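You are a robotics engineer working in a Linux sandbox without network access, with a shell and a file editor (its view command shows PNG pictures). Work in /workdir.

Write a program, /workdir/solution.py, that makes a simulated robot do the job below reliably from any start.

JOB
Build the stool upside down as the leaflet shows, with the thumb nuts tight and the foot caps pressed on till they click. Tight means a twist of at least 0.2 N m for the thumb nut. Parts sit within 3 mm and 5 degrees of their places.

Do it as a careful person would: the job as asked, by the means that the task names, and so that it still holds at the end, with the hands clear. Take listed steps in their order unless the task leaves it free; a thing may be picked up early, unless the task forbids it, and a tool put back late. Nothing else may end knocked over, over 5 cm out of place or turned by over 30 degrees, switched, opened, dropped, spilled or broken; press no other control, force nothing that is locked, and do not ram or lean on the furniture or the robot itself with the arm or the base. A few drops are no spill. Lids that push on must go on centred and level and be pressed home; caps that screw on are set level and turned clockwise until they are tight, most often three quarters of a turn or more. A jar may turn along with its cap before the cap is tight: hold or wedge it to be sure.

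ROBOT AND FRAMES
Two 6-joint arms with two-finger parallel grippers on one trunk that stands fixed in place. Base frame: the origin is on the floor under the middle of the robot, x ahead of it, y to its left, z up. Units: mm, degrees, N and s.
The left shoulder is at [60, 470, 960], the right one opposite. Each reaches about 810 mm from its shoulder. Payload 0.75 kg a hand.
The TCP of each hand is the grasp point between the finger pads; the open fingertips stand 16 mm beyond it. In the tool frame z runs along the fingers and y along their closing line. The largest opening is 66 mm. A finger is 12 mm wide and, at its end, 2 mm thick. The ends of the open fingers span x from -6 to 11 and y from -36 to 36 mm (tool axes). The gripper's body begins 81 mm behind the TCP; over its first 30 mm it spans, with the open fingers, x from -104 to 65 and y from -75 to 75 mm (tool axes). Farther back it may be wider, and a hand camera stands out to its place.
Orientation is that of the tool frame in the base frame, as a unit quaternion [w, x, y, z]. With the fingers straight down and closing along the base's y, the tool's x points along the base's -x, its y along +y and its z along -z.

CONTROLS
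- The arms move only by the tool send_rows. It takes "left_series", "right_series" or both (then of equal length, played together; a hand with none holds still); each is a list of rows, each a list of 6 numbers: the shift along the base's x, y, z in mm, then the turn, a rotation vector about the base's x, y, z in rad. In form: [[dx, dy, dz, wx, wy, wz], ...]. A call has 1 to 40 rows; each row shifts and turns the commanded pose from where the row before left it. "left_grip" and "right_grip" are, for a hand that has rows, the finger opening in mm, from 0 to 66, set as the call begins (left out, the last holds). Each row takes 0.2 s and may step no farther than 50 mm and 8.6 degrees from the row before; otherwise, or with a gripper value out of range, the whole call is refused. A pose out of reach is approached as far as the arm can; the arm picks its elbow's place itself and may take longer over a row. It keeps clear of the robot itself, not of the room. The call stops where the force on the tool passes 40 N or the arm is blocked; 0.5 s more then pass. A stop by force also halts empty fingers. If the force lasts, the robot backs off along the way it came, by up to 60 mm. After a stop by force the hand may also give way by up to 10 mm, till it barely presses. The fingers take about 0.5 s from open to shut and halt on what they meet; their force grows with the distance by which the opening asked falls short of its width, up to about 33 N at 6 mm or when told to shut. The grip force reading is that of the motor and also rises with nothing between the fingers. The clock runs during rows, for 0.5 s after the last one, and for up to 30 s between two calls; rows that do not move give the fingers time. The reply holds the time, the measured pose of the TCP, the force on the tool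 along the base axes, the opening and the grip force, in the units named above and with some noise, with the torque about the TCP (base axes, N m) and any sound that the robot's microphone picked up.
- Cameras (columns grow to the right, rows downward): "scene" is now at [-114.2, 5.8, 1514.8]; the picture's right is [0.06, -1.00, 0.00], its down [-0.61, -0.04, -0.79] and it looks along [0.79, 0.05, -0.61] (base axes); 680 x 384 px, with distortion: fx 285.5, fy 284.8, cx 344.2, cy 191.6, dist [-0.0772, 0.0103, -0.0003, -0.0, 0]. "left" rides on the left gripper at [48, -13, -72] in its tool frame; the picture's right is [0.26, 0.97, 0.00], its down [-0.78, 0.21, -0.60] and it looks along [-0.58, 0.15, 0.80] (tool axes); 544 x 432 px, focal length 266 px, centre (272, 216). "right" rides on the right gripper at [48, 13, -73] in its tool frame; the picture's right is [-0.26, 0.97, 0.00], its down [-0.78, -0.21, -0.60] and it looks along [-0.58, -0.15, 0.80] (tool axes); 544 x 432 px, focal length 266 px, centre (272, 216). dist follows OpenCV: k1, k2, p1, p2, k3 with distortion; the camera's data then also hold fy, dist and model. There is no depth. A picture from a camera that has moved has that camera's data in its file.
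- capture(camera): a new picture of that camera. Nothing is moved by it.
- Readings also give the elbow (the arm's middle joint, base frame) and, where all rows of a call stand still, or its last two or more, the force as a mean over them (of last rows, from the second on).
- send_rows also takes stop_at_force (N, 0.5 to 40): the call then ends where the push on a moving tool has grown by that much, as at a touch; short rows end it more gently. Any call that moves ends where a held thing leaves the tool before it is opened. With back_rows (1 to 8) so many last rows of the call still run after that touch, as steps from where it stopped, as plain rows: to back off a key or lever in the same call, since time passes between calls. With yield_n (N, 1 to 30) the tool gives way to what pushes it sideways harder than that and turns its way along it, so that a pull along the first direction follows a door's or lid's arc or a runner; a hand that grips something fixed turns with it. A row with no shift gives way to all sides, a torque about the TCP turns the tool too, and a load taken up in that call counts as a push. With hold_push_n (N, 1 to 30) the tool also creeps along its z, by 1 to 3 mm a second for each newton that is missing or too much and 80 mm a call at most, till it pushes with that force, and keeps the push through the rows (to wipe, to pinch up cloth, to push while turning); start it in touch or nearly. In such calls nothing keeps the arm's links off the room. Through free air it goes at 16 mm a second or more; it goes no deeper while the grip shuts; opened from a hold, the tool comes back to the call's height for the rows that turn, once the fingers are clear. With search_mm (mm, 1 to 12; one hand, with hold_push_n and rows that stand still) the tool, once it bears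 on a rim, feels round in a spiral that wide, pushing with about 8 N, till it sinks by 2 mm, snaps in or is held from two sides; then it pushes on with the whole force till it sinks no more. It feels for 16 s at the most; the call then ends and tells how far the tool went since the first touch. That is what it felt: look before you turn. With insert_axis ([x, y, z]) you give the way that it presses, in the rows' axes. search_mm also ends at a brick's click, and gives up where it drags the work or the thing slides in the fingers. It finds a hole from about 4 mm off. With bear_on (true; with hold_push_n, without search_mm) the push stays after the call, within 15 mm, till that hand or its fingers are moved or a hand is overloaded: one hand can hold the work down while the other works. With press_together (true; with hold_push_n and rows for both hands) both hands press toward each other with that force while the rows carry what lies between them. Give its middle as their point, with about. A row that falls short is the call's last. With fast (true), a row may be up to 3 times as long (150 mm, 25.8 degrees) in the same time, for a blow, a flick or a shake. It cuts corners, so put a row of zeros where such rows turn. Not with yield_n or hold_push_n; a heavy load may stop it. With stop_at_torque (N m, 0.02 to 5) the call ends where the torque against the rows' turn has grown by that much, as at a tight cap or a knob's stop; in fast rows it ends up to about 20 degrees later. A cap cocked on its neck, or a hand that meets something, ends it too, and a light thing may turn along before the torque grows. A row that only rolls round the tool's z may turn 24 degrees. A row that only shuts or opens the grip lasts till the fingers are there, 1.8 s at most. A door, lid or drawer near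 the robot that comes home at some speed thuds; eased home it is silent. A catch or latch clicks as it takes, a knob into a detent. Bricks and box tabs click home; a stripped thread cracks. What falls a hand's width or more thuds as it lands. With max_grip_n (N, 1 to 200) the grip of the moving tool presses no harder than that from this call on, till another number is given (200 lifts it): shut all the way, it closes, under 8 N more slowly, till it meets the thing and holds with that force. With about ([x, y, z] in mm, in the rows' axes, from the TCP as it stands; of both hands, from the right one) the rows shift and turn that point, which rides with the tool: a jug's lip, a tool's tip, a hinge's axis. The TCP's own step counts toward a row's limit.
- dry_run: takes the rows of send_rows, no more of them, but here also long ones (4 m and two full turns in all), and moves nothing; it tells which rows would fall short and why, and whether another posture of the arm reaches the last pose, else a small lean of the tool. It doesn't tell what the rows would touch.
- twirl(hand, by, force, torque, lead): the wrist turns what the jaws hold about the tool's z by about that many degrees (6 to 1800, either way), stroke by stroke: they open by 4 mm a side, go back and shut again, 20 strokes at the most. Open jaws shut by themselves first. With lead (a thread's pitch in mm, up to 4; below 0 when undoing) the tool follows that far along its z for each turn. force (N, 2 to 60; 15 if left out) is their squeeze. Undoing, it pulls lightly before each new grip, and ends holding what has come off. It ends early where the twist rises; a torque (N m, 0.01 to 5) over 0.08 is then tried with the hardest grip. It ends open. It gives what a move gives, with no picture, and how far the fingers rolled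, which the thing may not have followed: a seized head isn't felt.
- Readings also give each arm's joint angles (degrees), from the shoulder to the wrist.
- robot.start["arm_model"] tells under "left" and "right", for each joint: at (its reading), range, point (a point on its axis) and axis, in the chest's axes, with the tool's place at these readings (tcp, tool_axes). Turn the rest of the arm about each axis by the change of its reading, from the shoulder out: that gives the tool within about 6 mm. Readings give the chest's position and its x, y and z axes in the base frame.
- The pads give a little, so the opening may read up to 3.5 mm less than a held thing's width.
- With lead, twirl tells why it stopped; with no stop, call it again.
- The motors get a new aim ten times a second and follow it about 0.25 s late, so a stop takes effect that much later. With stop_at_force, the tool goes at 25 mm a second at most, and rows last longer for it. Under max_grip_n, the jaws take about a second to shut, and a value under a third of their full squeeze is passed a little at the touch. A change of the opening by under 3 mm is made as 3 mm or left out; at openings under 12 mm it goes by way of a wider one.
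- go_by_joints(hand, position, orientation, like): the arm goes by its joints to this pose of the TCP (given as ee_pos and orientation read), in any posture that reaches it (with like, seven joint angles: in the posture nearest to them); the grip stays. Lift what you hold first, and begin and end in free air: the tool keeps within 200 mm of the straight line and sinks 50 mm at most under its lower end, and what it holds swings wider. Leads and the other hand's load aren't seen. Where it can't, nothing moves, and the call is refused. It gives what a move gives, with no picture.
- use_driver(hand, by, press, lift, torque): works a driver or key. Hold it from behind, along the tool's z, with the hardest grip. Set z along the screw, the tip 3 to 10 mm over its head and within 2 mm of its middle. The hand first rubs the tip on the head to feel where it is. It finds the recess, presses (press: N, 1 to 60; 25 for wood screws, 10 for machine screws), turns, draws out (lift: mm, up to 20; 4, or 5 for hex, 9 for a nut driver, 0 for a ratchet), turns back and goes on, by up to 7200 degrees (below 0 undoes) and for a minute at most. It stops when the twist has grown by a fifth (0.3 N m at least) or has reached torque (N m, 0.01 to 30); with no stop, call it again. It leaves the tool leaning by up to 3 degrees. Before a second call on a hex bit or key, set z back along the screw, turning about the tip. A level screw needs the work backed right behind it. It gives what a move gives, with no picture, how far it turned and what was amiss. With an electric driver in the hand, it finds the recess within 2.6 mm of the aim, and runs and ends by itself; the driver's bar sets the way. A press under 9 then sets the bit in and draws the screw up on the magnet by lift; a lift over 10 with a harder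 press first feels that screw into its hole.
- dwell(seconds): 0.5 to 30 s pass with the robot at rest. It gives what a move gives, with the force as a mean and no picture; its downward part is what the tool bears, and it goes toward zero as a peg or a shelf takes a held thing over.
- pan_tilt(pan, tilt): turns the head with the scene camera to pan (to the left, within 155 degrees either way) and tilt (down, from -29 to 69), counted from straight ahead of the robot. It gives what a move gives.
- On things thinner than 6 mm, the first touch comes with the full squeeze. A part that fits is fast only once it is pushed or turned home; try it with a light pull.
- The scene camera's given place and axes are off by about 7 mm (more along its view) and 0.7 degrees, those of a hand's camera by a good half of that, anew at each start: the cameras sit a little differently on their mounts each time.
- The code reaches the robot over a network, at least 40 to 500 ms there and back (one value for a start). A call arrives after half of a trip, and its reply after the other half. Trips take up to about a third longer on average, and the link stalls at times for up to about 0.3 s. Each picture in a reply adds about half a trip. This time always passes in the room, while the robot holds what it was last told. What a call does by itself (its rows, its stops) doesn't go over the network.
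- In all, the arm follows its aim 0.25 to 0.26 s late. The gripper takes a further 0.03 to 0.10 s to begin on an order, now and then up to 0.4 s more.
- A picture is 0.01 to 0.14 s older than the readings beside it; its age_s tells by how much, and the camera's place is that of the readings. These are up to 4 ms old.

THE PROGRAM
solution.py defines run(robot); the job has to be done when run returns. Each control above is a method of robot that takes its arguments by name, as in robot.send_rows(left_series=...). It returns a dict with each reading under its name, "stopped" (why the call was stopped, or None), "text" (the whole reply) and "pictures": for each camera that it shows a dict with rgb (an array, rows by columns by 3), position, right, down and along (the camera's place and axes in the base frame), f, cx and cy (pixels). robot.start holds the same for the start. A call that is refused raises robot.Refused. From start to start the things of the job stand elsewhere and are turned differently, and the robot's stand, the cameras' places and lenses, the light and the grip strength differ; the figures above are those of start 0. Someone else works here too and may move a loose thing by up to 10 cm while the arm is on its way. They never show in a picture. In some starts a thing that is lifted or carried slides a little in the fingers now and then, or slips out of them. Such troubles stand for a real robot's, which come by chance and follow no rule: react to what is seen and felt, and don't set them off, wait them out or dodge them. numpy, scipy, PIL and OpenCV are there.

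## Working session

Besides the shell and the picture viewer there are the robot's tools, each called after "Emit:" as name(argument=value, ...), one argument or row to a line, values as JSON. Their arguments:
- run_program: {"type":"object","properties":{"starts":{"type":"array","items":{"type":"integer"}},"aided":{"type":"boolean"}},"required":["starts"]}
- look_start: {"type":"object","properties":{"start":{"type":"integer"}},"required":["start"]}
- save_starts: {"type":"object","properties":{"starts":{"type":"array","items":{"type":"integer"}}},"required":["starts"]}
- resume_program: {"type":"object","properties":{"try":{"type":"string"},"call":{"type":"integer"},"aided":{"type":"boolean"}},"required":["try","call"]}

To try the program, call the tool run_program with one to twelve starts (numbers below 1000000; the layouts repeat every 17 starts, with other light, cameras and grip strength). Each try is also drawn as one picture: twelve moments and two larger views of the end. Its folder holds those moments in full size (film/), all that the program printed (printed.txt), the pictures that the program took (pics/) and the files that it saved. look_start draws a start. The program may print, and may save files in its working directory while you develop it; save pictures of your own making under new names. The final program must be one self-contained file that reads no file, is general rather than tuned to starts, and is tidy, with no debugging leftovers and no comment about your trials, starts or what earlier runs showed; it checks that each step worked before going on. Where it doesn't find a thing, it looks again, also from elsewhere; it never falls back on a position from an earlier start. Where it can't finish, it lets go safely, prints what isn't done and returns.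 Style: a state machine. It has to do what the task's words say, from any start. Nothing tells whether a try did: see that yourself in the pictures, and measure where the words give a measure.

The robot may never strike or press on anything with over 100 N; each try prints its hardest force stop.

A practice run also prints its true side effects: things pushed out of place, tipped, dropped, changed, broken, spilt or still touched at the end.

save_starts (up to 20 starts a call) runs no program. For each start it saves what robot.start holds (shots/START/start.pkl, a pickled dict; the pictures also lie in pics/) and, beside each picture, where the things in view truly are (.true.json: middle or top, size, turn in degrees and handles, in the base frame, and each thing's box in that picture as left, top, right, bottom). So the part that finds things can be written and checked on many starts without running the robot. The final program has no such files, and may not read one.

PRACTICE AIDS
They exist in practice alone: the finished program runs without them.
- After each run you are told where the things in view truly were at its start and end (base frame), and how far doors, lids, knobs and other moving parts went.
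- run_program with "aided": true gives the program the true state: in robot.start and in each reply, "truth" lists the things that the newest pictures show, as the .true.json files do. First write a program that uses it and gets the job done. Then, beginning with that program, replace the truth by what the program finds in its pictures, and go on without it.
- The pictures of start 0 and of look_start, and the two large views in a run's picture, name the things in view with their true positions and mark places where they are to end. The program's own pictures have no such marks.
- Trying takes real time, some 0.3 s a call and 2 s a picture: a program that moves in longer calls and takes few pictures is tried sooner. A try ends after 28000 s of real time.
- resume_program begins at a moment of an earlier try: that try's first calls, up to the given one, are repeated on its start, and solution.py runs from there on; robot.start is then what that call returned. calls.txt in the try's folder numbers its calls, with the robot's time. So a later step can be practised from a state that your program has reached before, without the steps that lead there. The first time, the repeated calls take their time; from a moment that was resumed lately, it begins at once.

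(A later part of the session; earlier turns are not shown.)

View /workdir/v/scenes0.png

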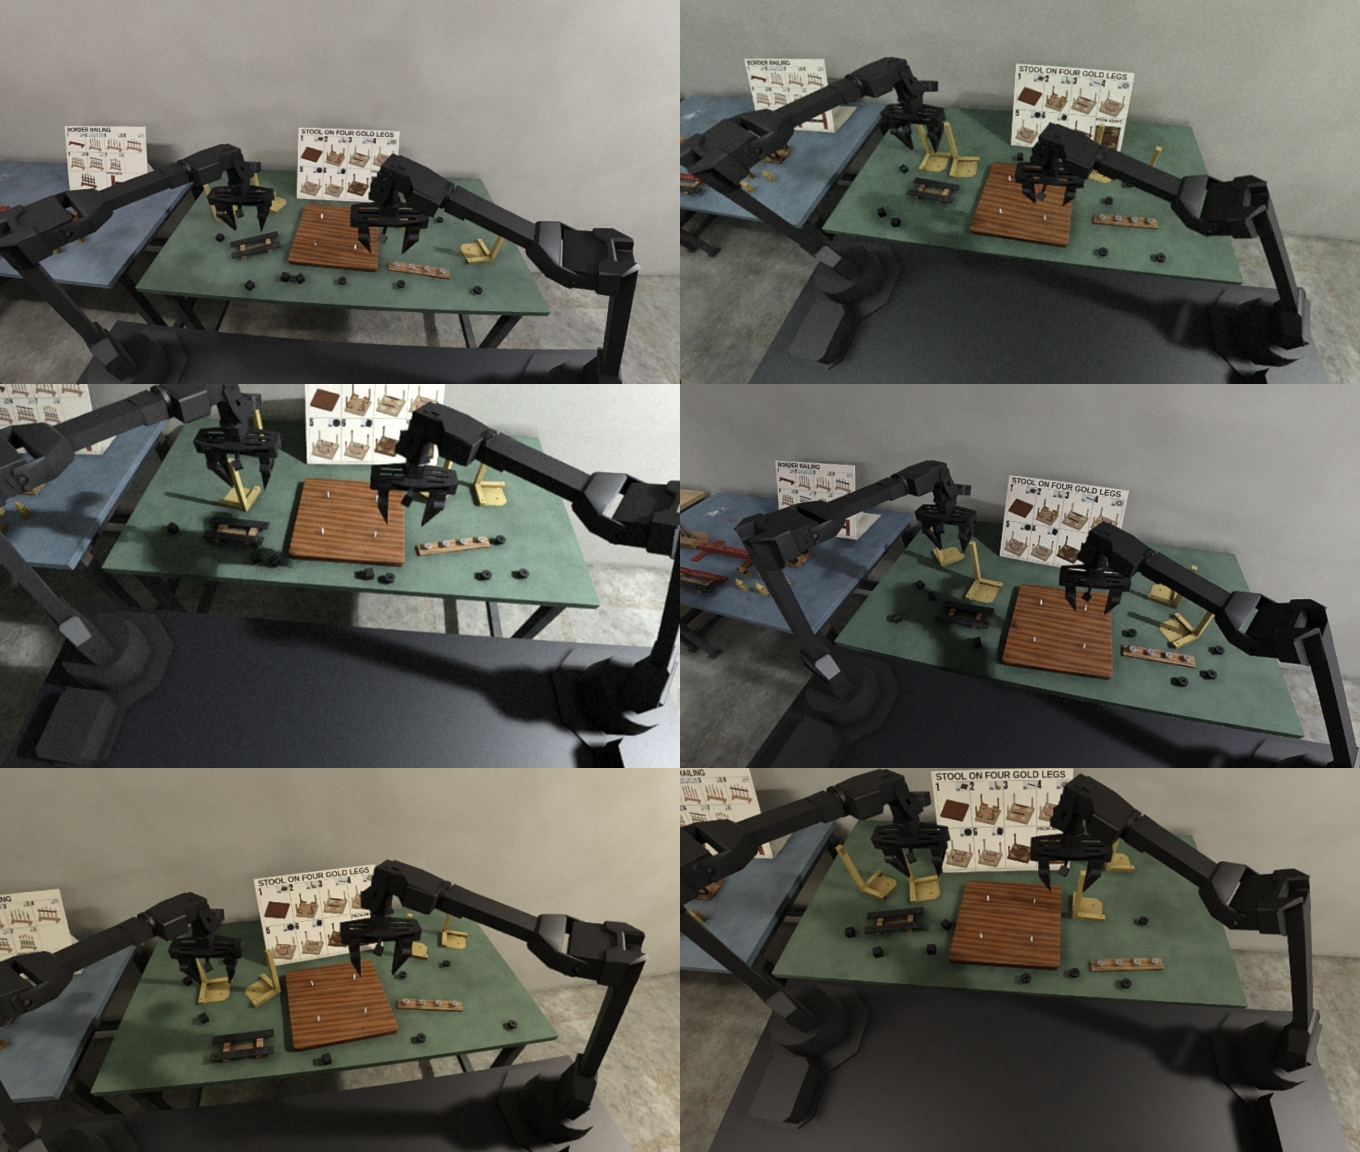

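View /workdir/v/leaf.png

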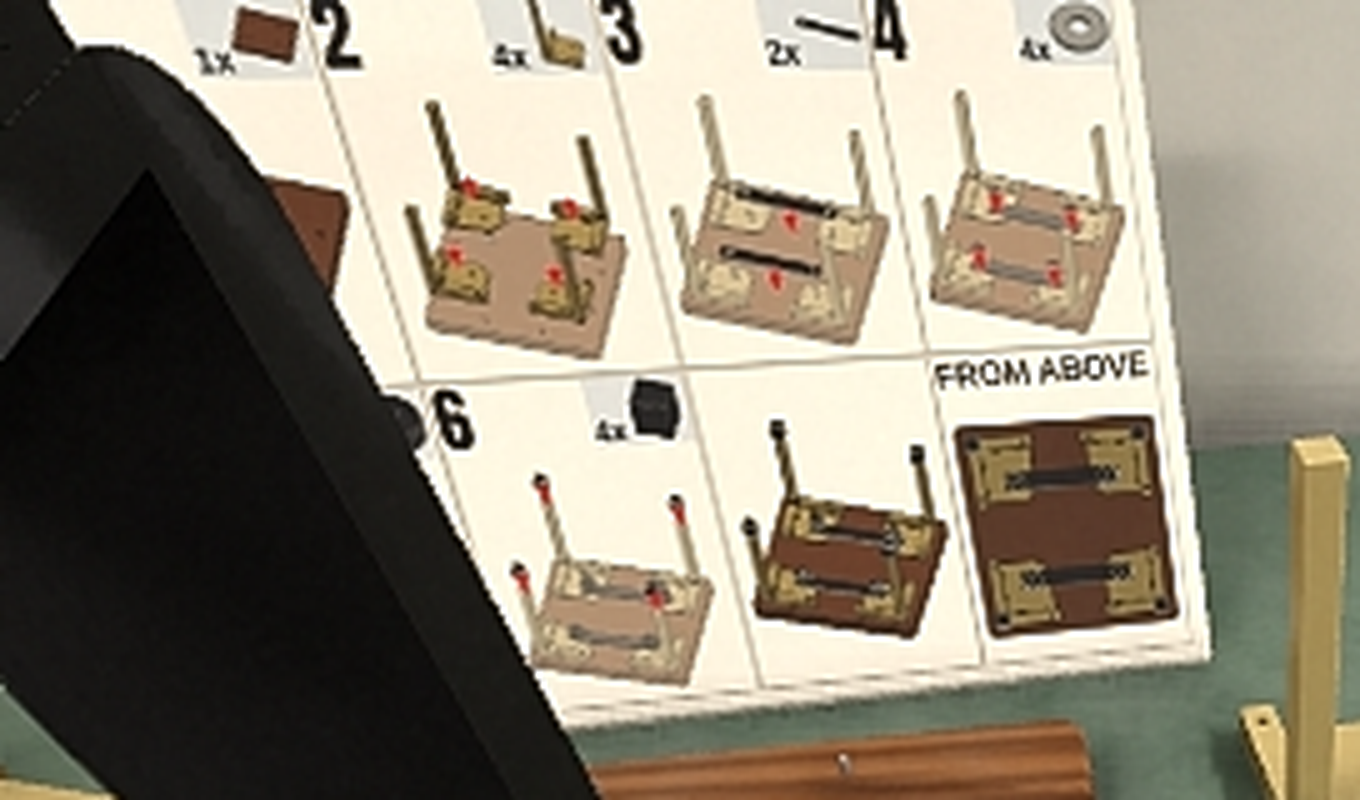

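View /workdir/v/scenes1.png

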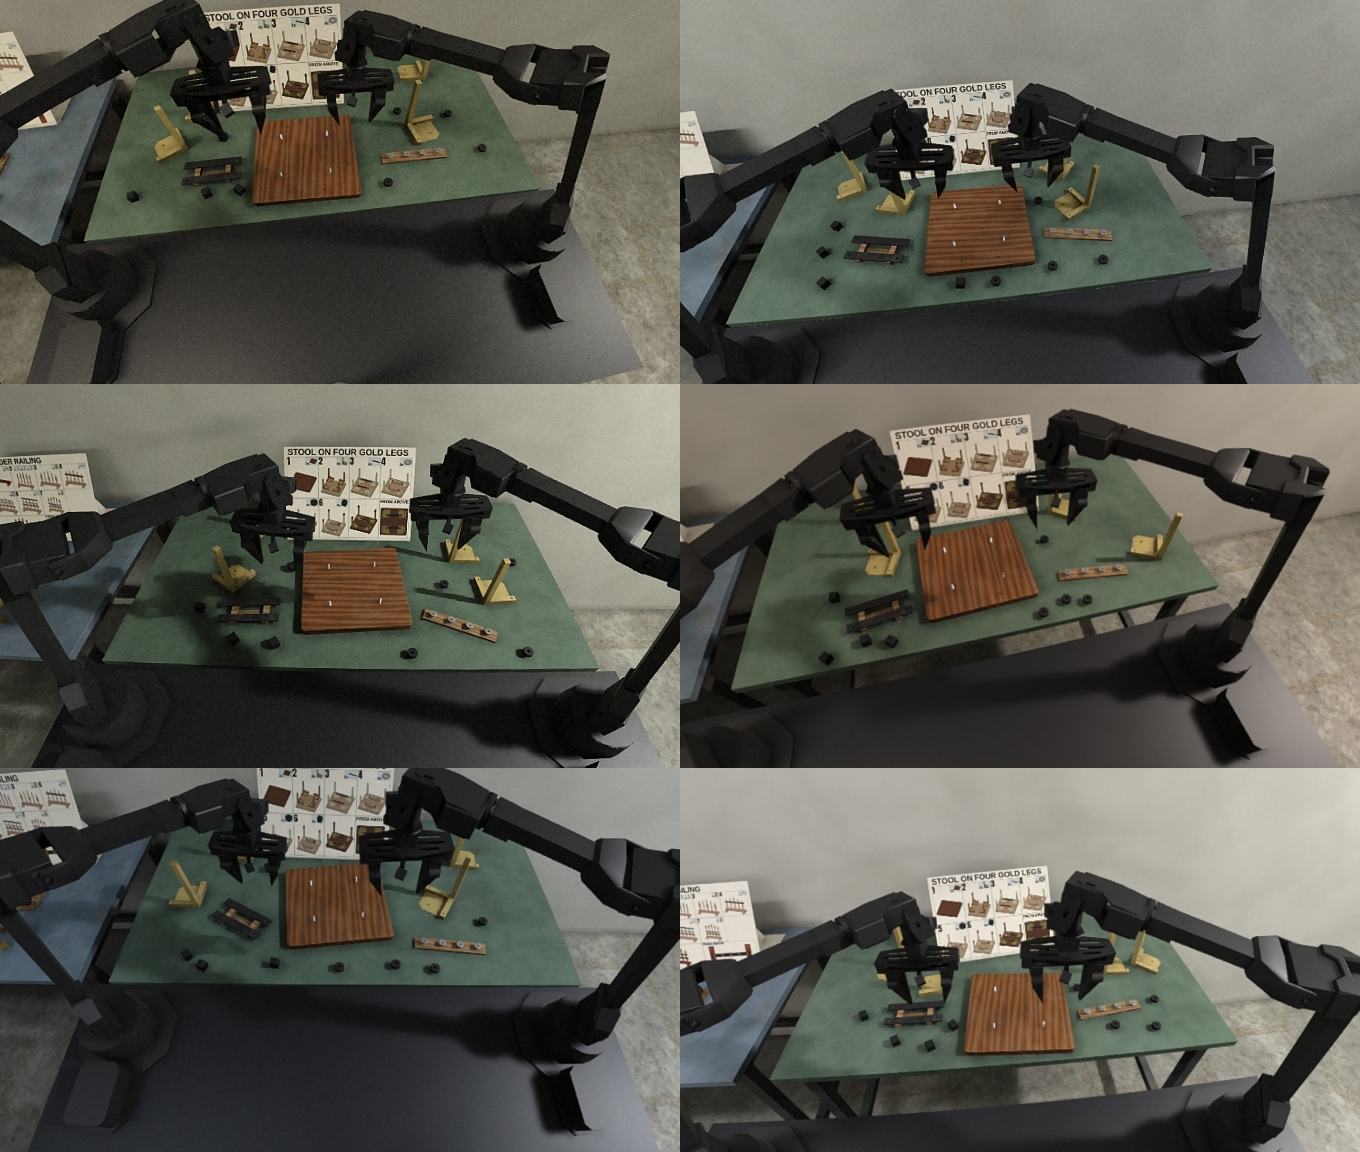

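View /workdir/v/scenes2.png

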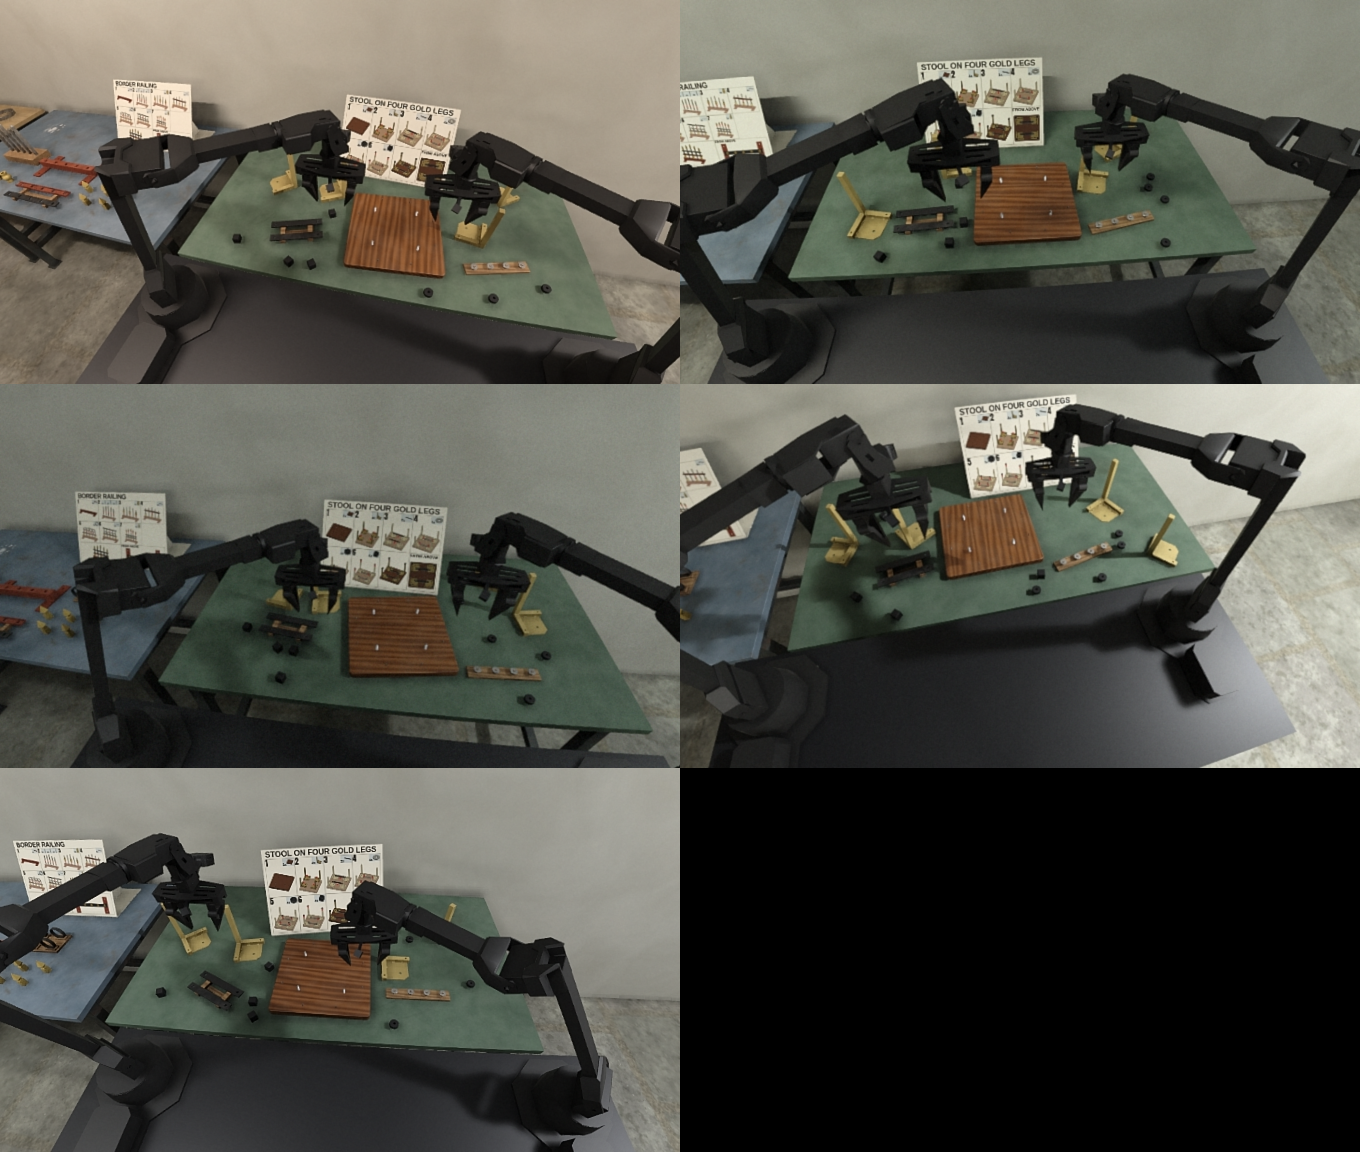

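```bash
cd /workdir; python3 -c "
import json,pickle
for s in range(17):
    th={}
    for c in ['scene','left','right']:
        for t in json.load(open(f'shots/{s}/pics/000_{c}.true.json'))['things']:
            th[(t['name'],tuple(t['centre']))]=t
    d=pickle.load(open(f'shots/{s}/start.pkl','rb'))
    print('==',s,d['left_ee_pos'],d['right_ee_pos'],d['head pan, tilt'],d['pictures']['scene']['position'],d['pictures']['scene']['f'],d['pictures']['left']['f'],d['pictures']['right']['f'], d['chest position'])
    names=sorted(set(k[0] for k in th))
    for n in names:
        L=[t for k,t in th.items() if k[0]==n]
        print('  ',n,L[0]['size'],L[0]['foot_top_z'],[(int(t['centre'][0]),int(t['centre'][1]),int(t['yaw'])) for t in L])
"
```

```text
== 0 [369.1, 270.8, 1019.4] [283.0, -62.8, 1056.9] [3.6, 37.7] [-114.2    5.8 1514.8] 285.5 266.1 266.1 [-0.0, -0.1, 959.9]
   foot cap [22.0, 22.0, 24.0] [740.0, 764.0] [(557, 497, -13), (407, 220, 173), (367, 323, 59)]
   gold stool leg [96.0, 96.0, 178.0] [740.0, 918.0] [(711, 535, -58), (774, 348, -116), (702, -210, -89), (556, -425, 10)]
   stool seat [300.0, 300.0, 42.0] [740.0, 782.0] [(608, 68, 87)]
   thumb nut [26.0, 26.0, 17.0] [740.0, 757.0] [(405, -149, 111), (710, -331, -57), (394, -389, 20)]
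   tie strap [170.0, 24.0, 5.0] [754.0, 759.0] [(506, 343, -67), (556, 364, -67)]
   washer [20.0, 20.0, 2.0] [758.0, 760.0] [(478, -139, -97), (471, -189, -97), (465, -238, -97)]
== 1 [362.2, 349.0, 1025.7] [289.0, 17.2, 954.2] [8.6, 51.6] [-127.3   12.1 1493.7] 284.5 266.1 266.1 [0.1, -0.1, 960.0]
   foot cap [22.0, 22.0, 24.0] [740.0, 764.0] [(284, 501, 104), (513, 571, -122)]
   gold stool leg [96.0, 96.0, 178.0] [740.0, 918.0] [(566, 465, 180), (553, 346, -173), (597, -149, 164), (570, -346, -119)]
   stool seat [300.0, 300.0, 42.0] [740.0, 782.0] [(430, 100, -92)]
   thumb nut [26.0, 26.0, 17.0] [740.0, 757.0] [(465, -172, 127), (275, -314, -163), (273, -149, 141)]
   tie strap [170.0, 24.0, 5.0] [754.0, 759.0] [(401, 426, -95), (454, 421, -95)]
   washer [20.0, 20.0, 2.0] [758.0, 760.0] [(392, -147, -88), (393, -197, -88), (395, -247, -88), (396, -297, -88)]
== 2 [389.5, 248.7, 1014.5] [348.3, -64.9, 980.8] [5.1, 55.3] [-130.9    6.8 1488.5] 352.0 266.1 266.1 [-0.2, 0.2, 960.0]
   foot cap [22.0, 22.0, 24.0] [740.0, 764.0] [(473, 543, -18), (390, 283, -146)]
   gold stool leg [96.0, 96.0, 178.0] [740.0, 918.0] [(616, 389, -12), (858, 381, -16), (699, -192, -38), (697, -372, -175)]
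   stool seat [300.0, 300.0, 42.0] [740.0, 782.0] [(550, 50, -90)]
   thumb nut [26.0, 26.0, 17.0] [740.0, 757.0] [(388, -309, 63), (402, -408, -42), (511, -366, 1)]
   tie strap [170.0, 24.0, 5.0] [754.0, 759.0] [(450, 360, -94), (503, 357, -94)]
   washer [20.0, 20.0, 2.0] [758.0, 760.0] [(465, -163, -76), (477, -212, -76), (489, -260, -76), (501, -309, -76)]
== 3 [431.0, 337.1, 1012.0] [352.1, -23.5, 953.2] [12.5, 44.4] [-121.5   19.  1504.2] 301.1 266.1 266.1 [0.3, 0.1, 960.2]
   foot cap [22.0, 22.0, 24.0] [740.0, 764.0] [(349, 544, -31), (460, 475, 128)]
   gold stool leg [96.0, 96.0, 178.0] [740.0, 918.0] [(522, 309, 175), (681, 507, -47), (641, -288, -15), (490, -311, 36)]
   stool seat [300.0, 300.0, 42.0] [740.0, 782.0] [(430, 37, -87)]
   thumb nut [26.0, 26.0, 17.0] [740.0, 757.0] [(440, -426, 72), (451, -176, -174), (354, -388, 109)]
   tie strap [170.0, 24.0, 5.0] [754.0, 759.0] [(382, 334, -89), (436, 335, -89)]
   washer [20.0, 20.0, 2.0] [758.0, 760.0] [(390, -175, -90), (390, -225, -90), (390, -275, -90), (390, -325, -90)]
== 4 [418.5, 222.8, 977.3] [329.2, -130.8, 1052.7] [-7.4, 43.3] [-119.1  -11.4 1505.9] 307.7 266.1 266.1 [-0.0, 0.1, 960.0]
   foot cap [22.0, 22.0, 24.0] [740.0, 764.0] [(645, 420, -130), (728, 298, 155)]
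   gold stool leg [96.0, 96.0, 178.0] [740.0, 918.0] [(592, 317, -176), (577, 174, 36), (734, -553, 158), (708, -386, -113)]
   stool seat [300.0, 300.0, 42.0] [740.0, 782.0] [(499, -70, -86)]
   thumb nut [26.0, 26.0, 17.0] [740.0, 757.0] [(334, -571, -130), (331, -286, -111), (611, -471, -152)]
   tie strap [170.0, 24.0, 5.0] [754.0, 759.0] [(344, 206, -88), (398, 208, -88)]
   washer [20.0, 20.0, 2.0] [758.0, 760.0] [(460, -279, -101), (450, -328, -101), (440, -377, -101), (430, -426, -101)]
== 5 [384.3, 279.3, 998.7] [351.9, -38.8, 1010.0] [4.7, 58.2] [-134.3    5.9 1484.7] 319.9 266.1 266.1 [-0.1, -0.1, 959.8]
   foot cap [22.0, 22.0, 24.0] [740.0, 764.0] [(336, 305, -85), (424, 281, 54)]
   gold stool leg [96.0, 96.0, 178.0] [740.0, 918.0] [(574, 531, -111), (564, 378, -163), (528, -135, -93), (749, -244, -86)]
   stool seat [300.0, 300.0, 42.0] [740.0, 782.0] [(450, 100, -90)]
   thumb nut [26.0, 26.0, 17.0] [740.0, 757.0] [(265, 37, -70), (269, -225, 72), (484, -297, 64)]
   tie strap [170.0, 24.0, 5.0] [754.0, 759.0] [(401, 431, -79), (453, 442, -79)]
   washer [20.0, 20.0, 2.0] [758.0, 760.0] [(323, -159, -84), (329, -209, -84), (335, -259, -84), (340, -308, -84)]
== 6 [263.1, 122.8, 1071.4] [340.8, -95.7, 982.8] [-7.5, 60.2] [-137.1   -9.2 1482.2] 301.5 266.1 266.1 [0.2, -0.0, 960.0]
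   foot cap [22.0, 22.0, 24.0] [740.0, 764.0] [(536, 281, 76), (330, 219, 53)]
   gold stool leg [96.0, 96.0, 178.0] [740.0, 918.0] [(682, 374, 10), (529, 456, 28), (485, -358, -169), (778, -385, 0)]
   stool seat [300.0, 300.0, 42.0] [740.0, 782.0] [(422, 26, -2)]
   thumb nut [26.0, 26.0, 17.0] [740.0, 757.0] [(545, -456, -95), (302, -201, 131), (388, -519, -105)]
   tie strap [170.0, 24.0, 5.0] [754.0, 759.0] [(378, 300, -90), (432, 300, -90)]
   washer [20.0, 20.0, 2.0] [758.0, 760.0] [(390, -225, -90), (390, -275, -90), (390, -325, -90), (390, -375, -90)]
== 7 [326.3, 137.8, 1053.8] [340.6, -95.6, 1034.6] [-7.6, 46.3] [-121.9  -11.4 1501.2] 310.3 266.1 266.1 [0.0, -0.0, 960.0]
   foot cap [22.0, 22.0, 24.0] [740.0, 764.0] [(277, 97, 86), (511, 479, 156)]
   gold stool leg [96.0, 96.0, 178.0] [740.0, 918.0] [(595, 309, -16), (686, 480, 23), (692, -245, -40), (514, -251, 28)]
   stool seat [300.0, 300.0, 42.0] [740.0, 782.0] [(461, 42, -90)]
   thumb nut [26.0, 26.0, 17.0] [740.0, 757.0] [(297, -295, 44), (271, 4, 173), (297, -152, -165)]
   tie strap [170.0, 24.0, 5.0] [754.0, 759.0] [(382, 339, -101), (435, 329, -101)]
   washer [20.0, 20.0, 2.0] [758.0, 760.0] [(409, -175, -101), (400, -224, -101), (391, -273, -101), (381, -322, -101)]
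== 8 [325.5, 140.8, 1031.3] [371.0, -193.3, 1036.5] [1.4, 49.6] [-124.4    2.  1496.4] 326.9 266.1 266.1 [-0.1, -0.2, 960.1]
   foot cap [22.0, 22.0, 24.0] [740.0, 764.0] [(402, 427, 74), (293, 192, 124)]
   gold stool leg [96.0, 96.0, 178.0] [740.0, 918.0] [(530, 357, -35), (755, 331, 42), (645, -370, -91), (482, -434, -85)]
   stool seat [300.0, 300.0, 42.0] [740.0, 782.0] [(485, -12, -86)]
   thumb nut [26.0, 26.0, 17.0] [740.0, 757.0] [(272, -464, -68), (500, -285, 10), (268, -164, -78)]
   tie strap [170.0, 24.0, 5.0] [754.0, 759.0] [(367, 276, -87), (420, 278, -87)]
   washer [20.0, 20.0, 2.0] [758.0, 760.0] [(387, -234, -112), (368, -281, -112), (349, -327, -112), (331, -373, -112)]
== 9 [340.1, 98.9, 1047.6] [367.0, -200.8, 1021.7] [-14.0, 52.2] [-129.5  -19.5 1492.8] 335.2 266.1 266.1 [-0.0, -0.1, 960.1]
   foot cap [22.0, 22.0, 24.0] [740.0, 764.0] [(307, 367, 144), (490, 364, 177)]
   gold stool leg [96.0, 96.0, 178.0] [740.0, 918.0] [(591, 240, 75), (845, 271, -58), (695, -370, -128), (468, -556, -28)]
   stool seat [300.0, 300.0, 42.0] [740.0, 782.0] [(508, -26, -177)]
   thumb nut [26.0, 26.0, 17.0] [740.0, 757.0] [(309, -180, -104), (320, -305, 87), (563, -255, -70)]
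   tie strap [170.0, 24.0, 5.0] [754.0, 759.0] [(387, 236, -82), (441, 244, -82)]
   washer [20.0, 20.0, 2.0] [758.0, 760.0] [(418, -281, -97), (412, -331, -97), (406, -381, -97), (400, -430, -97)]
== 10 [368.2, 198.7, 985.1] [273.5, -97.0, 1061.8] [0.5, 59.5] [-1.3560e+02  6.0000e-01  1.4831e+03] 318.8 266.1 266.1 [0.2, -0.1, 960.0]
   foot cap [22.0, 22.0, 24.0] [740.0, 764.0] [(651, 254, 26), (278, 388, -21)]
   gold stool leg [96.0, 96.0, 178.0] [740.0, 918.0] [(539, 497, -1), (739, 359, -10), (510, -275, 60), (713, -404, -98)]
   stool seat [300.0, 300.0, 42.0] [740.0, 782.0] [(501, 29, -173)]
   thumb nut [26.0, 26.0, 17.0] [740.0, 757.0] [(274, -240, -93), (276, 15, 154), (434, -406, -56)]
   tie strap [170.0, 24.0, 5.0] [754.0, 759.0] [(413, 318, -120), (460, 291, -120)]
   washer [20.0, 20.0, 2.0] [758.0, 760.0] [(358, -221, -96), (353, -271, -96), (348, -321, -96), (343, -370, -96)]
== 11 [331.5, 124.3, 1021.7] [262.6, -123.8, 1086.9] [-6.2, 41.1] [-117.1   -9.8 1509.3] 321.2 266.1 266.1 [0.2, 0.1, 959.9]
   foot cap [22.0, 22.0, 24.0] [740.0, 764.0] [(520, 394, -64), (463, 124, -142), (422, 282, -153)]
   gold stool leg [96.0, 96.0, 178.0] [740.0, 918.0] [(717, 350, 70), (647, 196, 8), (689, -558, -131), (684, -422, -94)]
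   stool seat [300.0, 300.0, 42.0] [740.0, 782.0] [(504, -69, 177)]
   thumb nut [26.0, 26.0, 17.0] [740.0, 757.0] [(404, -469, -85), (421, -348, -165), (506, -506, 73), (580, -270, -126)]
   tie strap [170.0, 24.0, 5.0] [754.0, 759.0] [(489, 239, -90), (543, 240, -90)]
   washer [20.0, 20.0, 2.0] [758.0, 760.0] [(474, -276, -83), (480, -325, -83)]
== 12 [321.5, 148.6, 1019.2] [328.1, -133.2, 1008.0] [12.2, 45.3] [-122.2   18.3 1502.7] 285.1 266.1 266.1 [0.1, 0.2, 960.1]
   foot cap [22.0, 22.0, 24.0] [740.0, 764.0] [(320, 476, -167), (276, 281, -118)]
   gold stool leg [96.0, 96.0, 178.0] [740.0, 918.0] [(605, 429, 39), (603, 229, 27), (508, -273, -11), (714, -404, -57)]
   stool seat [300.0, 300.0, 42.0] [740.0, 782.0] [(457, -22, -176)]
   thumb nut [26.0, 26.0, 17.0] [740.0, 757.0] [(678, -294, 78), (262, -135, 38), (337, -476, 10)]
   tie strap [170.0, 24.0, 5.0] [754.0, 759.0] [(367, 287, -73), (419, 303, -73)]
   washer [20.0, 20.0, 2.0] [758.0, 760.0] [(368, -268, -77), (379, -317, -77), (390, -366, -77), (401, -414, -77)]
== 13 [277.3, 85.8, 1055.2] [386.3, -227.1, 995.8] [-3.3, 48.4] [-123.2   -4.9 1498.2] 319.3 266.1 266.1 [-0.2, -0.1, 960.0]
   foot cap [22.0, 22.0, 24.0] [740.0, 764.0] [(326, 353, -116), (360, 167, -93)]
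   gold stool leg [96.0, 96.0, 178.0] [740.0, 918.0] [(436, 407, 169), (670, 170, -83), (562, -277, 166), (723, -368, 28)]
   stool seat [300.0, 300.0, 42.0] [740.0, 782.0] [(500, -50, -90)]
   thumb nut [26.0, 26.0, 17.0] [740.0, 757.0] [(317, -431, -77), (524, -450, 169), (471, -486, 7)]
   tie strap [170.0, 24.0, 5.0] [754.0, 759.0] [(417, 246, -87), (471, 249, -87)]
   washer [20.0, 20.0, 2.0] [758.0, 760.0] [(387, -255, -79), (397, -304, -79), (406, -353, -79), (416, -402, -79)]
== 14 [387.6, 156.5, 981.9] [370.4, -194.7, 1028.4] [7.6, 40.5] [-116.9   12.1 1510.4] 318.1 266.1 266.1 [0.2, 0.0, 960.0]
   foot cap [22.0, 22.0, 24.0] [740.0, 764.0] [(332, 255, -105), (425, 242, -101)]
   gold stool leg [96.0, 96.0, 178.0] [740.0, 918.0] [(649, 330, -12), (639, 179, -172), (818, -390, -107), (615, -488, -172)]
   stool seat [300.0, 300.0, 42.0] [740.0, 782.0] [(528, -59, -83)]
   thumb nut [26.0, 26.0, 17.0] [740.0, 757.0] [(689, -271, 56), (484, -490, 152), (533, -343, -46)]
   tie strap [170.0, 24.0, 5.0] [754.0, 759.0] [(484, 282, -97), (538, 275, -97)]
   washer [20.0, 20.0, 2.0] [758.0, 760.0] [(414, -277, -88), (415, -327, -88), (417, -377, -88), (419, -427, -88)]
== 15 [264.9, 119.6, 1072.2] [359.9, -213.1, 999.5] [-12.3, 56.9] [-134.1  -15.9 1486.4] 292.5 266.1 266.1 [0.1, -0.2, 960.3]
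   foot cap [22.0, 22.0, 24.0] [740.0, 764.0] [(355, 362, 143), (668, 293, 139)]
   gold stool leg [96.0, 96.0, 178.0] [740.0, 918.0] [(547, 436, 68), (573, 188, -56), (325, -606, -134), (535, -475, 118)]
   stool seat [300.0, 300.0, 42.0] [740.0, 782.0] [(513, -53, 1)]
   thumb nut [26.0, 26.0, 17.0] [740.0, 757.0] [(372, -468, 97), (268, -156, -175), (420, -481, 88)]
   tie strap [170.0, 24.0, 5.0] [754.0, 759.0] [(398, 214, -80), (451, 223, -80)]
   washer [20.0, 20.0, 2.0] [758.0, 760.0] [(343, -260, -77), (354, -309, -77), (365, -358, -77), (376, -407, -77)]
== 16 [364.2, 366.4, 1040.1] [352.8, -18.0, 954.0] [3.1, 49.8] [-124.6    4.4 1496.2] 287.2 266.1 266.1 [0.0, 0.1, 960.0]
   foot cap [22.0, 22.0, 24.0] [740.0, 764.0] [(343, 610, -69), (472, 287, 60)]
   gold stool leg [96.0, 96.0, 178.0] [740.0, 918.0] [(575, 583, -141), (543, 375, -170), (497, -136, -179), (691, -307, -49)]
   stool seat [300.0, 300.0, 42.0] [740.0, 782.0] [(450, 100, -90)]
   thumb nut [26.0, 26.0, 17.0] [740.0, 757.0] [(447, -376, 178), (635, -192, 109), (287, -120, -15)]
   tie strap [170.0, 24.0, 5.0] [754.0, 759.0] [(340, 446, -115), (389, 423, -115)]
   washer [20.0, 20.0, 2.0] [758.0, 760.0] [(398, -125, -90), (399, -175, -90), (399, -225, -90), (400, -275, -90)]
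```

```bash
mkdir -p /workdir/dev; cd /workdir; cat > dev/base.py <<'EOF'
import numpy as np, pickle, time, os, sys
from scipy.spatial.transform import Rotation as Rot
def q2R(q): return Rot.from_quat([q[1],q[2],q[3],q[0]]).as_matrix()
def R2q(R):
    q=Rot.from_matrix(R).as_quat(); return [float(q[3]),float(q[0]),float(q[1]),float(q[2])]
def rv(v): return Rot.from_rotvec(v).as_matrix()
def Rz(d): return rv([0,0,np.radians(d)])
def Ry(d): return rv([0,np.radians(d),0])
def Rx(d): return rv([np.radians(d),0,0])
DOWN=np.diag([-1.,1,-1])
class Rig:
    def __init__(s,robot):
        s.r=robot; s.last=robot.start; s.log=[]
        s.cmd={h:(np.array(s.last[h+'_ee_pos'],float),q2R(s.last[h+'_orientation'])) for h in('left','right')}
    def pose(s,h): return np.array(s.last[h+'_ee_pos'],float),q2R(s.last[h+'_orientation'])
    def rec(s,tag,r):
        s.last=r; s.log.append((tag,r)); return r
    def move(s,h,p,R,grip=None,step=40,still=0,tag='move',**kw):
        p0,R0=s.cmd[h]; p=np.array(p,float)
        d=p-p0; w=Rot.from_matrix(R@R0.T).as_rotvec()
        n=int(max(1,np.ceil(np.linalg.norm(d)/step),np.ceil(np.degrees(np.linalg.norm(w))/8)))
        rows=[list(map(float,np.r_[d/n,w/n]))]*n+[[0.]*6]*still
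        a={h+'_series':rows}
        if grip is not None: a[h+'_grip']=grip
        t=time.time()
        r=s.rec(tag,s.r.send_rows(**a,**kw)); s.cmd[h]=(p,R)
        pp,RR=s.pose(h)
        print(tag,h,'t',r['time'],'err',np.round(pp-p,1),np.round(np.degrees(Rot.from_matrix(RR@R.T).as_rotvec()),2),'F',r[h+'_wrist_force'],r['stopped'],list(r.get('pictures',{})),'q',r[h+'_joint angles'],round(time.time()-t,2))
        return r
    def cap(s,c,tag='cap'):
        t=time.time(); r=s.r.capture(camera=c); s.log.append((tag,r)); print('cap',c,round(time.time()-t,2)); return r
    def save(s): pickle.dump(s.log,open('log.pkl','wb'))
EOF
cat > dev/e1.py <<'EOF'
def run(robot):
    print(os.getcwd(), os.listdir('.'), [a for a in dir(robot) if not a.startswith('_')])
    try: print(os.listdir('/workdir'))
    except Exception as e: print(e)
    g=Rig(robot); g.log.append(('start',robot.start))
    print(robot.start.get('truth'))
    r=g.move('right',[300,-300,1050],DOWN)
    print(r['text'])
    r=g.move('left',[330,330,1050],DOWN)
    r=g.cap('scene'); print(r['text']); print(r.keys())
    # leaflet
    g.move('left',[600,110,950],Ry(-40)@DOWN,still=2); g.cap('left')
    g.move('left',[660,110,900],Ry(-40)@DOWN,still=2); g.cap('left')
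    g.move('left',[430,100,950],DOWN,still=2); g.cap('left')
    g.move('left',[430,100,830],DOWN,still=2); g.cap('left')
    g.move('left',[340,190,810],DOWN,still=2); g.cap('left')
    g.move('left',[340,190,950],DOWN,still=2)
    g.move('left',[400,426,830],DOWN,still=2); g.cap('left')
    g.move('left',[284,501,800],DOWN,still=2); g.cap('left')
    g.move('left',[480,346,850],DOWN,still=2); g.cap('left')
    g.move('left',[400,400,1000],DOWN,still=2); g.cap('left')
    g.move('right',[393,-197,800],DOWN,still=2); g.cap('right')
    g.move('right',[273,-149,790],DOWN,still=2); g.cap('right')
    g.move('right',[500,-149,860],DOWN,still=2); g.cap('right')
    g.move('right',[480,-346,860],DOWN,still=2); g.cap('right')
    g.move('right',[400,-300,1000],DOWN,still=2); g.cap('right')
    g.save()
EOF
cat dev/base.py dev/e1.py > solution.py
```

```text
(no output)
```

Emit:
run_program(
  starts=[1],
  aided=true,
)

```text
start 1: the program ran to its end; ended at 35 s after 32 calls; force stops 0; side effects: none; picture: runs/003_start1/film.png
truly, at the start (base frame, mm): stool seat middle [430.0, 100.0, 761.0], turned -92.0 degrees; tie strap middle [401.0, 426.0, 756.0], turned -95.0 degrees; tie strap middle [454.0, 421.0, 756.0], turned -95.0 degrees; gold stool leg middle [566.0, 465.0, 829.0], turned 180.0 degrees; washer middle [392.0, -147.0, 759.0], turned -88.0 degrees; gold stool leg middle [553.0, 346.0, 829.0], turned -173.0 degrees; washer middle [393.0, -197.0, 759.0], turned -88.0 degrees; gold stool leg middle [597.0, -149.0, 829.0], turned 164.0 degrees; washer middle [395.0, -247.0, 759.0], turned -88.0 degrees; gold stool leg middle [570.0, -346.0, 829.0], turned -119.0 degrees; washer middle [396.0, -297.0, 759.0], turned -88.0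 degrees; thumb nut middle [465.0, -172.0, 748.0], turned 127.0 degrees; foot cap middle [284.0, 501.0, 752.0], turned 104.0 degrees; thumb nut middle [275.0, -314.0, 748.0], turned -163.0 degrees; foot cap middle [513.0, 571.0, 752.0], turned -122.0 degrees; thumb nut middle [273.0, -149.0, 748.0], turned 141.0 degrees
truly, at the end (base frame, mm): stool seat middle [430.0, 100.0, 761.0], turned -92.0 degrees; tie strap middle [401.0, 426.0, 756.0], turned -95.0 degrees; tie strap middle [454.0, 421.0, 756.0], turned -95.0 degrees; gold stool leg middle [566.0, 465.0, 829.0], turned 180.0 degrees; washer middle [392.0, -147.0, 759.0], turned -88.0 degrees; gold stool leg middle [553.0, 346.0, 829.0], turned -173.0 degrees; washer middle [393.0, -197.0, 759.0], turned -88.0 degrees; gold stool leg middle [597.0, -149.0, 829.0], turned 164.0 degrees; washer middle [395.0, -247.0, 759.0], turned -88.0 degrees; gold stool leg middle [570.0, -346.0, 829.0], turned -119.0 degrees; washer middle [396.0, -297.0, 759.0], turned -88.0 degrees; thumb nut middle [465.0, -172.0, 748.0], turned 127.0 degrees; foot cap middle [284.0, 501.0, 752.0], turned 104.0 degrees; thumb nut middle [275.0, -314.0, 748.0], turned -163.0 degrees; foot cap middle [513.0, 571.0, 752.0], turned -122.0 degrees; thumb nut middle [273.0, -149.0, 748.0], turned 141.0 degrees
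[[1.0, 0.0, 0.0], [0.0, 1.0, 0.0], [0.0, 0.0, 1.0]]
head pan, tilt: [8.6, 51.6]
move left t 3.5 err [ 4.2 -0.6 -2.4] [ 0.11  0.34 -0.11] F [3.2, -2.3, 1.7] None [] q [27.1, -9.4, 0.0, 102.9, 0.1, 86.9, 27.0] 0.65
cap scene 0.87
taken
dict_keys(['stopped', 'text', 'taken', 'truth', 'pictures'])
move left t 6.5 err [-1.9  2.9 -6.2] [ 0.62  0.38 -0.02] F [-5.3, 3.6, -0.8] None [] q [41.1, 43.0, 0.0, 54.8, -31.3, 54.9, 52.9] 1.38
cap left 0.57
move left t 8.0 err [-3.7  0.7 -9.2] [ 0.8   0.48 -0.2 ] F [-4.3, 3.2, -0.3] None [] q [37.6, 61.6, 0.0, 29.4, -27.4, 59.2, 45.0] 0.84
cap left 0.64
move left t 10.3 err [  1.6   0.9 -20.1] [1.6  0.69 0.  ] F [4.1, -4.1, 0.3] None [] q [45.1, 37.9, 0.0, 58.0, -0.6, 85.8, 45.0] 1.29
cap left 1.02
move left t 11.9 err [0.7 0.4 2.2] [ 0.23 -0.57 -0.11] F [1.8, -1.5, 2.1] None [] q [45.1, 41.8, 0.0, 70.2, -0.6, 67.8, 45.3] 0.93
cap left 0.6
move left t 13.8 err [-3.8  2.6 -9.9] [ 1.49  0.69 -0.23] F [2.6, -3.8, -1.5] None [] q [45.4, 24.9, 0.0, 108.9, -0.7, 47.8, 45.6] 1.15
cap left 0.73
move left t 15.7 err [ -2.6   1.3 -12.8] [1.83 0.92 0.  ] F [-1.4, 1.0, -3.7] None [] q [45.4, 11.7, 0.0, 98.8, -0.6, 71.5, 45.6] 1.07
move left t 18.1 err [ 0.9 -2.2  5.5] [-0.11 -0.69  0.  ] F [1.2, -0.7, 1.8] None [] q [7.7, 12.4, 0.0, 120.7, 0.0, 46.2, 7.6] 1.72
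cap left 0.72
move left t 19.9 err [-0.3 -2.2  0.3] [-0.34  0.57 -0.11] F [2.7, 0.7, -1.6] None [] q [-7.6, 2.6, 0.0, 146.3, 0.5, 31.7, -8.1] 1.14
cap left 0.64
move left t 22.4 err [-3.1  1.9 -0.6] [-0.11  0.    0.  ] F [-3.6, 1.7, -0.3] None [] q [16.3, 24.7, 0.0, 97.1, 0.1, 58.2, 16.3] 1.29
cap left 0.86
move left t 24.4 err [ 2.2 -2.1 -7. ] [0.11 1.03 0.11] F [2.6, -1.2, -1.3] None [] q [11.8, 0.2, 0.0, 102.7, 0.1, 78.1, 11.8] 1.29
cap left 0.55
move right t 27.1 err [-4.2 -2.9  9.1] [0.34 0.11 0.  ] F [-2.3, -2.7, 1.1] None [] q [39.2, 27.7, 0.0, 101.4, 0.5, 50.7, 38.8] 1.21
cap right 0.63
move right t 28.9 err [-3.2 -5.3 -1.8] [-0.92  0.69 -0.11] F [1.8, 3.7, -2.3] None [] q [56.3, 24.6, 0.0, 112.5, 0.2, 44.0, 56.3] 0.85
cap right 0.96
move right t 31.2 err [-3.3  0.9  5.1] [ 0.57 -0.11  0.  ] F [-4.7, -3.0, -0.3] None [] q [36.2, 43.4, 0.0, 60.4, 0.5, 75.7, 36.1] 1.15
cap right 0.66
move right t 33.3 err [-5.1  1.4 -5.4] [0.46 1.83 0.  ] F [3.6, 1.5, -1.0] None [] q [16.4, 25.0, 0.0, 95.6, 1.1, 61.1, 15.7] 1.18
cap right 0.65
move right t 35.4 err [-1.1  0.6 -4.4] [ 0.34  1.6  -0.11] F [0.0, -0.3, -1.9] None [] q [26.2, 5.8, 0.0, 95.1, 1.0, 80.4, 26.1] 1.17
cap right 0.89
```

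```bash
cd /workdir; ls runs/003_start1 runs/003_start1/*/; head -c 5000 runs/003_start1/printed.txt | cut -c1-600; head -20 runs/003_start1/calls.txt
```

```text
runs/003_start1:
calls.txt
film
film.png
log.pkl
pics
printed.txt
solution.py

runs/003_start1/film/:
00_0s.png
01_4s.png
02_4s.png
03_10s.png
04_16s.png
05_16s.png
06_22s.png
07_22s.png
08_29s.png
09_35s.png
10_35s.png
11_35s.png

runs/003_start1/pics/:
000_left.json
000_left.png
000_right.json
000_right.png
000_scene.json
000_scene.png
003_scene.json
003_scene.png
005_left.json
005_left.png
007_left.json
007_left.png
010_left.json
010_left.png
012_left.json
012_left.png
014_left.json
014_left.png
018_left.json
018_left.png
020_left.json
020_left.png
023_left.json
023_left.png
025_left.json
025_left.png
027_right.json
027_right.png
030_right.json
030_right.png
032_right.json
032_right.png
034_right.json
034_right.png
037_right.json
037_right.png
/workdir/runs/003_start1 ['.link', 'solution.py', 'printed.txt', 'pics'] ['Refused', 'start']
['shots', 'solution.py', 'dev', 'v', 'pics', 'start0', 'runs']
[{'name': 'stool seat', 'centre': [430.0, 100.0, 761.0], 'size': [300.0, 300.0, 42.0], 'yaw': -92.0, 'tilt': 0, 'foot_top_z': [740.0, 782.0]}, {'name': 'tie strap', 'centre': [401.0, 426.0, 756.0], 'size': [170.0, 24.0, 5.0], 'yaw': -95.0, 'tilt': 0, 'foot_top_z': [754.0, 759.0]}, {'name': 'tie strap', 'centre': [454.0, 421.0, 756.0], 'size': [170.0, 24.0, 5.0], 'yaw': -95.0, 'tilt': 0, 'foot_top_z': [754.0, 759.0]}, {'name': 'gold stool leg', 'centre': [566.0, 465.0, 829.0], 'size': [96.0, 96.0, 178.0], 'yaw': 180.0, 'tilt': 0, 'foot_top_z': [740.0, 918.0]}, {'name': 'washer', 'centre': [392.
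move right t 2.4 err [2.2 5.  5.1] [0.34 0.34 0.11] F [3.0, 1.8, 0.9] None [] q [35.6, -11.4, 0.0, 103.5, 0.4, 88.0, 35.4] 1.37
time: 2.4
left_ee_pos: [362.2, 349.1, 1025.6]
left_orientation: [-0.005, 0.0, 1.0, 0.001]
left_wrist_force: [0.4, -1.3, 0.9]
left_wrist_torque: [0.03, 0.1, 0.03]
left_gripper_width: 66.0
left_gripper_force: 0.1
left_joint angles: [21.8, -5.6, 0.0, 103.0, 0.1, 83.2, 21.7]
left_elbow: [88.1, 459.0, 1264.0]
right_ee_pos: [302.2, -295.0, 1055.1]
right_orientation: [-0.003, -0.001, 1.0, 0.003]
right_wrist_force: [3.0, 1.8, 0.9]
right_wrist_torque: [0.08, -0.11, -0.05]
right_gripper_width: 66.0
right_gripper_force: 0.0
right_joint angles: [35.6, -11.4, 0.0, 103.5, 0.4, 88.0, 35.4]
right_elbow: [59.1, -470.0, 1266.1]
right joints allow a turn about the tool's z of: [140.0, -210.0]
chest position: [0.1, -0.1, 960.0]
chest axes: [[1.0, 0.0, 0.0], [0.0, 1.0, 0.0], [0.0, 0.0, 1.0]]
head pan, tilt: [8.6, 51.6]
move left t 3.5 err [ 4.2 -0.6 -2.4] [ 0.11  0.34 -0.11] F [3.2, -2.3, 1.7] None [] q [27.1, -9.4, 0.0, 102.9, 0.1, 86.9, 27.0] 0.65
cap scene 0.87
taken
dict_keys(['stopped', 'text', 'taken', 'truth', 'pictures'])
move left t 6.5 err [-1.9  2.9 -6.2] [ 0.62  0.38 -0.02] F [-5.3, 3.6, -0.8] None [] q [41.1, 43.0, 0.0, 54.8, -31.3, 54.9, 52.9] 1.38
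cap left 0.57
move left t 8.0 err [-3.7  0.7 -9.2] [ 0.8   0.48 -0.2 ] F [-4.3, 3.2, -0.3] None [] q [37.6, 61.6, 0.0, 29.4, -27.4, 59.2, 45.0] 0.84
cap left 0.64
move left t 10.3 err [  1.6   0.9 -20.1] [1.6  0.69 0.  ] F [4.1, -4.1, 0.3] None [] q [45.1, 37.9, 0.0, 58.0, -0.6, 85.8, 45.0] 1.29
cap left 1.02
move left t 11.9 err [0.7 0.4 2.2] [ 0.23 -0.57 -0.11] F [1.8, -1.5, 2.1] None [] q [45.1, 41.8, 0.0, 70.2, -0.6, 67.8, 45.3] 0.93
cap left 0.6
move left t 13.8 err [-3.8  2.6 -9.9] [ 1.49  0.69 -0.23] F [2.6, -3.8, -1.5] None [] q [45.4, 24.9, 0.0, 108.9, -0.7, 47.8, 45.6] 1.15
cap left 0.73
move left t 15.7 err [ -2.6   1.3 -12.8] [1.83 0.92 0.  ] F [-1.4, 1.0, -3.7] None [] q [45.4, 11.7, 0.0, 98.8, -0.6, 71.5, 45.6] 1.07
move left t 18.1 err [ 0.9 -2.2  5.5] [-0.11 -0.69  0.  ] F [1.2, -0.7, 1.8] None [] q [7.7, 12.4, 0.0, 120.7, 0.0, 46.2, 7.6] 1.72
cap left 0.72
move left t 19.9 err [-0.3 -2.2  0.3] [-0.34  0.57 -0.11] F [2.7, 0.7, -1.6] None [] q [-7.6, 2.6, 0.0, 146.3, 0.5, 31.7, -8.1] 1.14
cap left 0.64
move left t 22.4 err [-3.1  1.9 -0.6] [-0.11  0.    0.  ] F [-3.6, 1.7, -0.3] None [] q [16.3, 24.7, 0.0, 97.1, 0.1, 58.2, 16.3] 1.29
cap left 0.86
move left t 24.4 err [ 2.2 -2.1 -7. ] [0.11 1.03 0.11] F [2.6, -1.2, -1.3] None [] q [11.8, 0.2, 0.0, 102.7, 0.1, 78.1, 11.8] 1
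1 2.4 s send_rows
2 3.5 s send_rows
3 3.5 s capture
4 6.5 s send_rows
5 6.6 s capture
6 8.0 s send_rows
7 8.1 s capture
8 10.3 s send_rows
9 10.3 s capture
10 11.9 s send_rows
11 12.0 s capture
12 13.8 s send_rows
13 13.9 s capture
14 15.7 s send_rows
15 18.1 s send_rows
16 18.1 s capture
17 19.9 s send_rows
18 20.0 s capture
19 22.4 s send_rows
20 22.4 s capture
```

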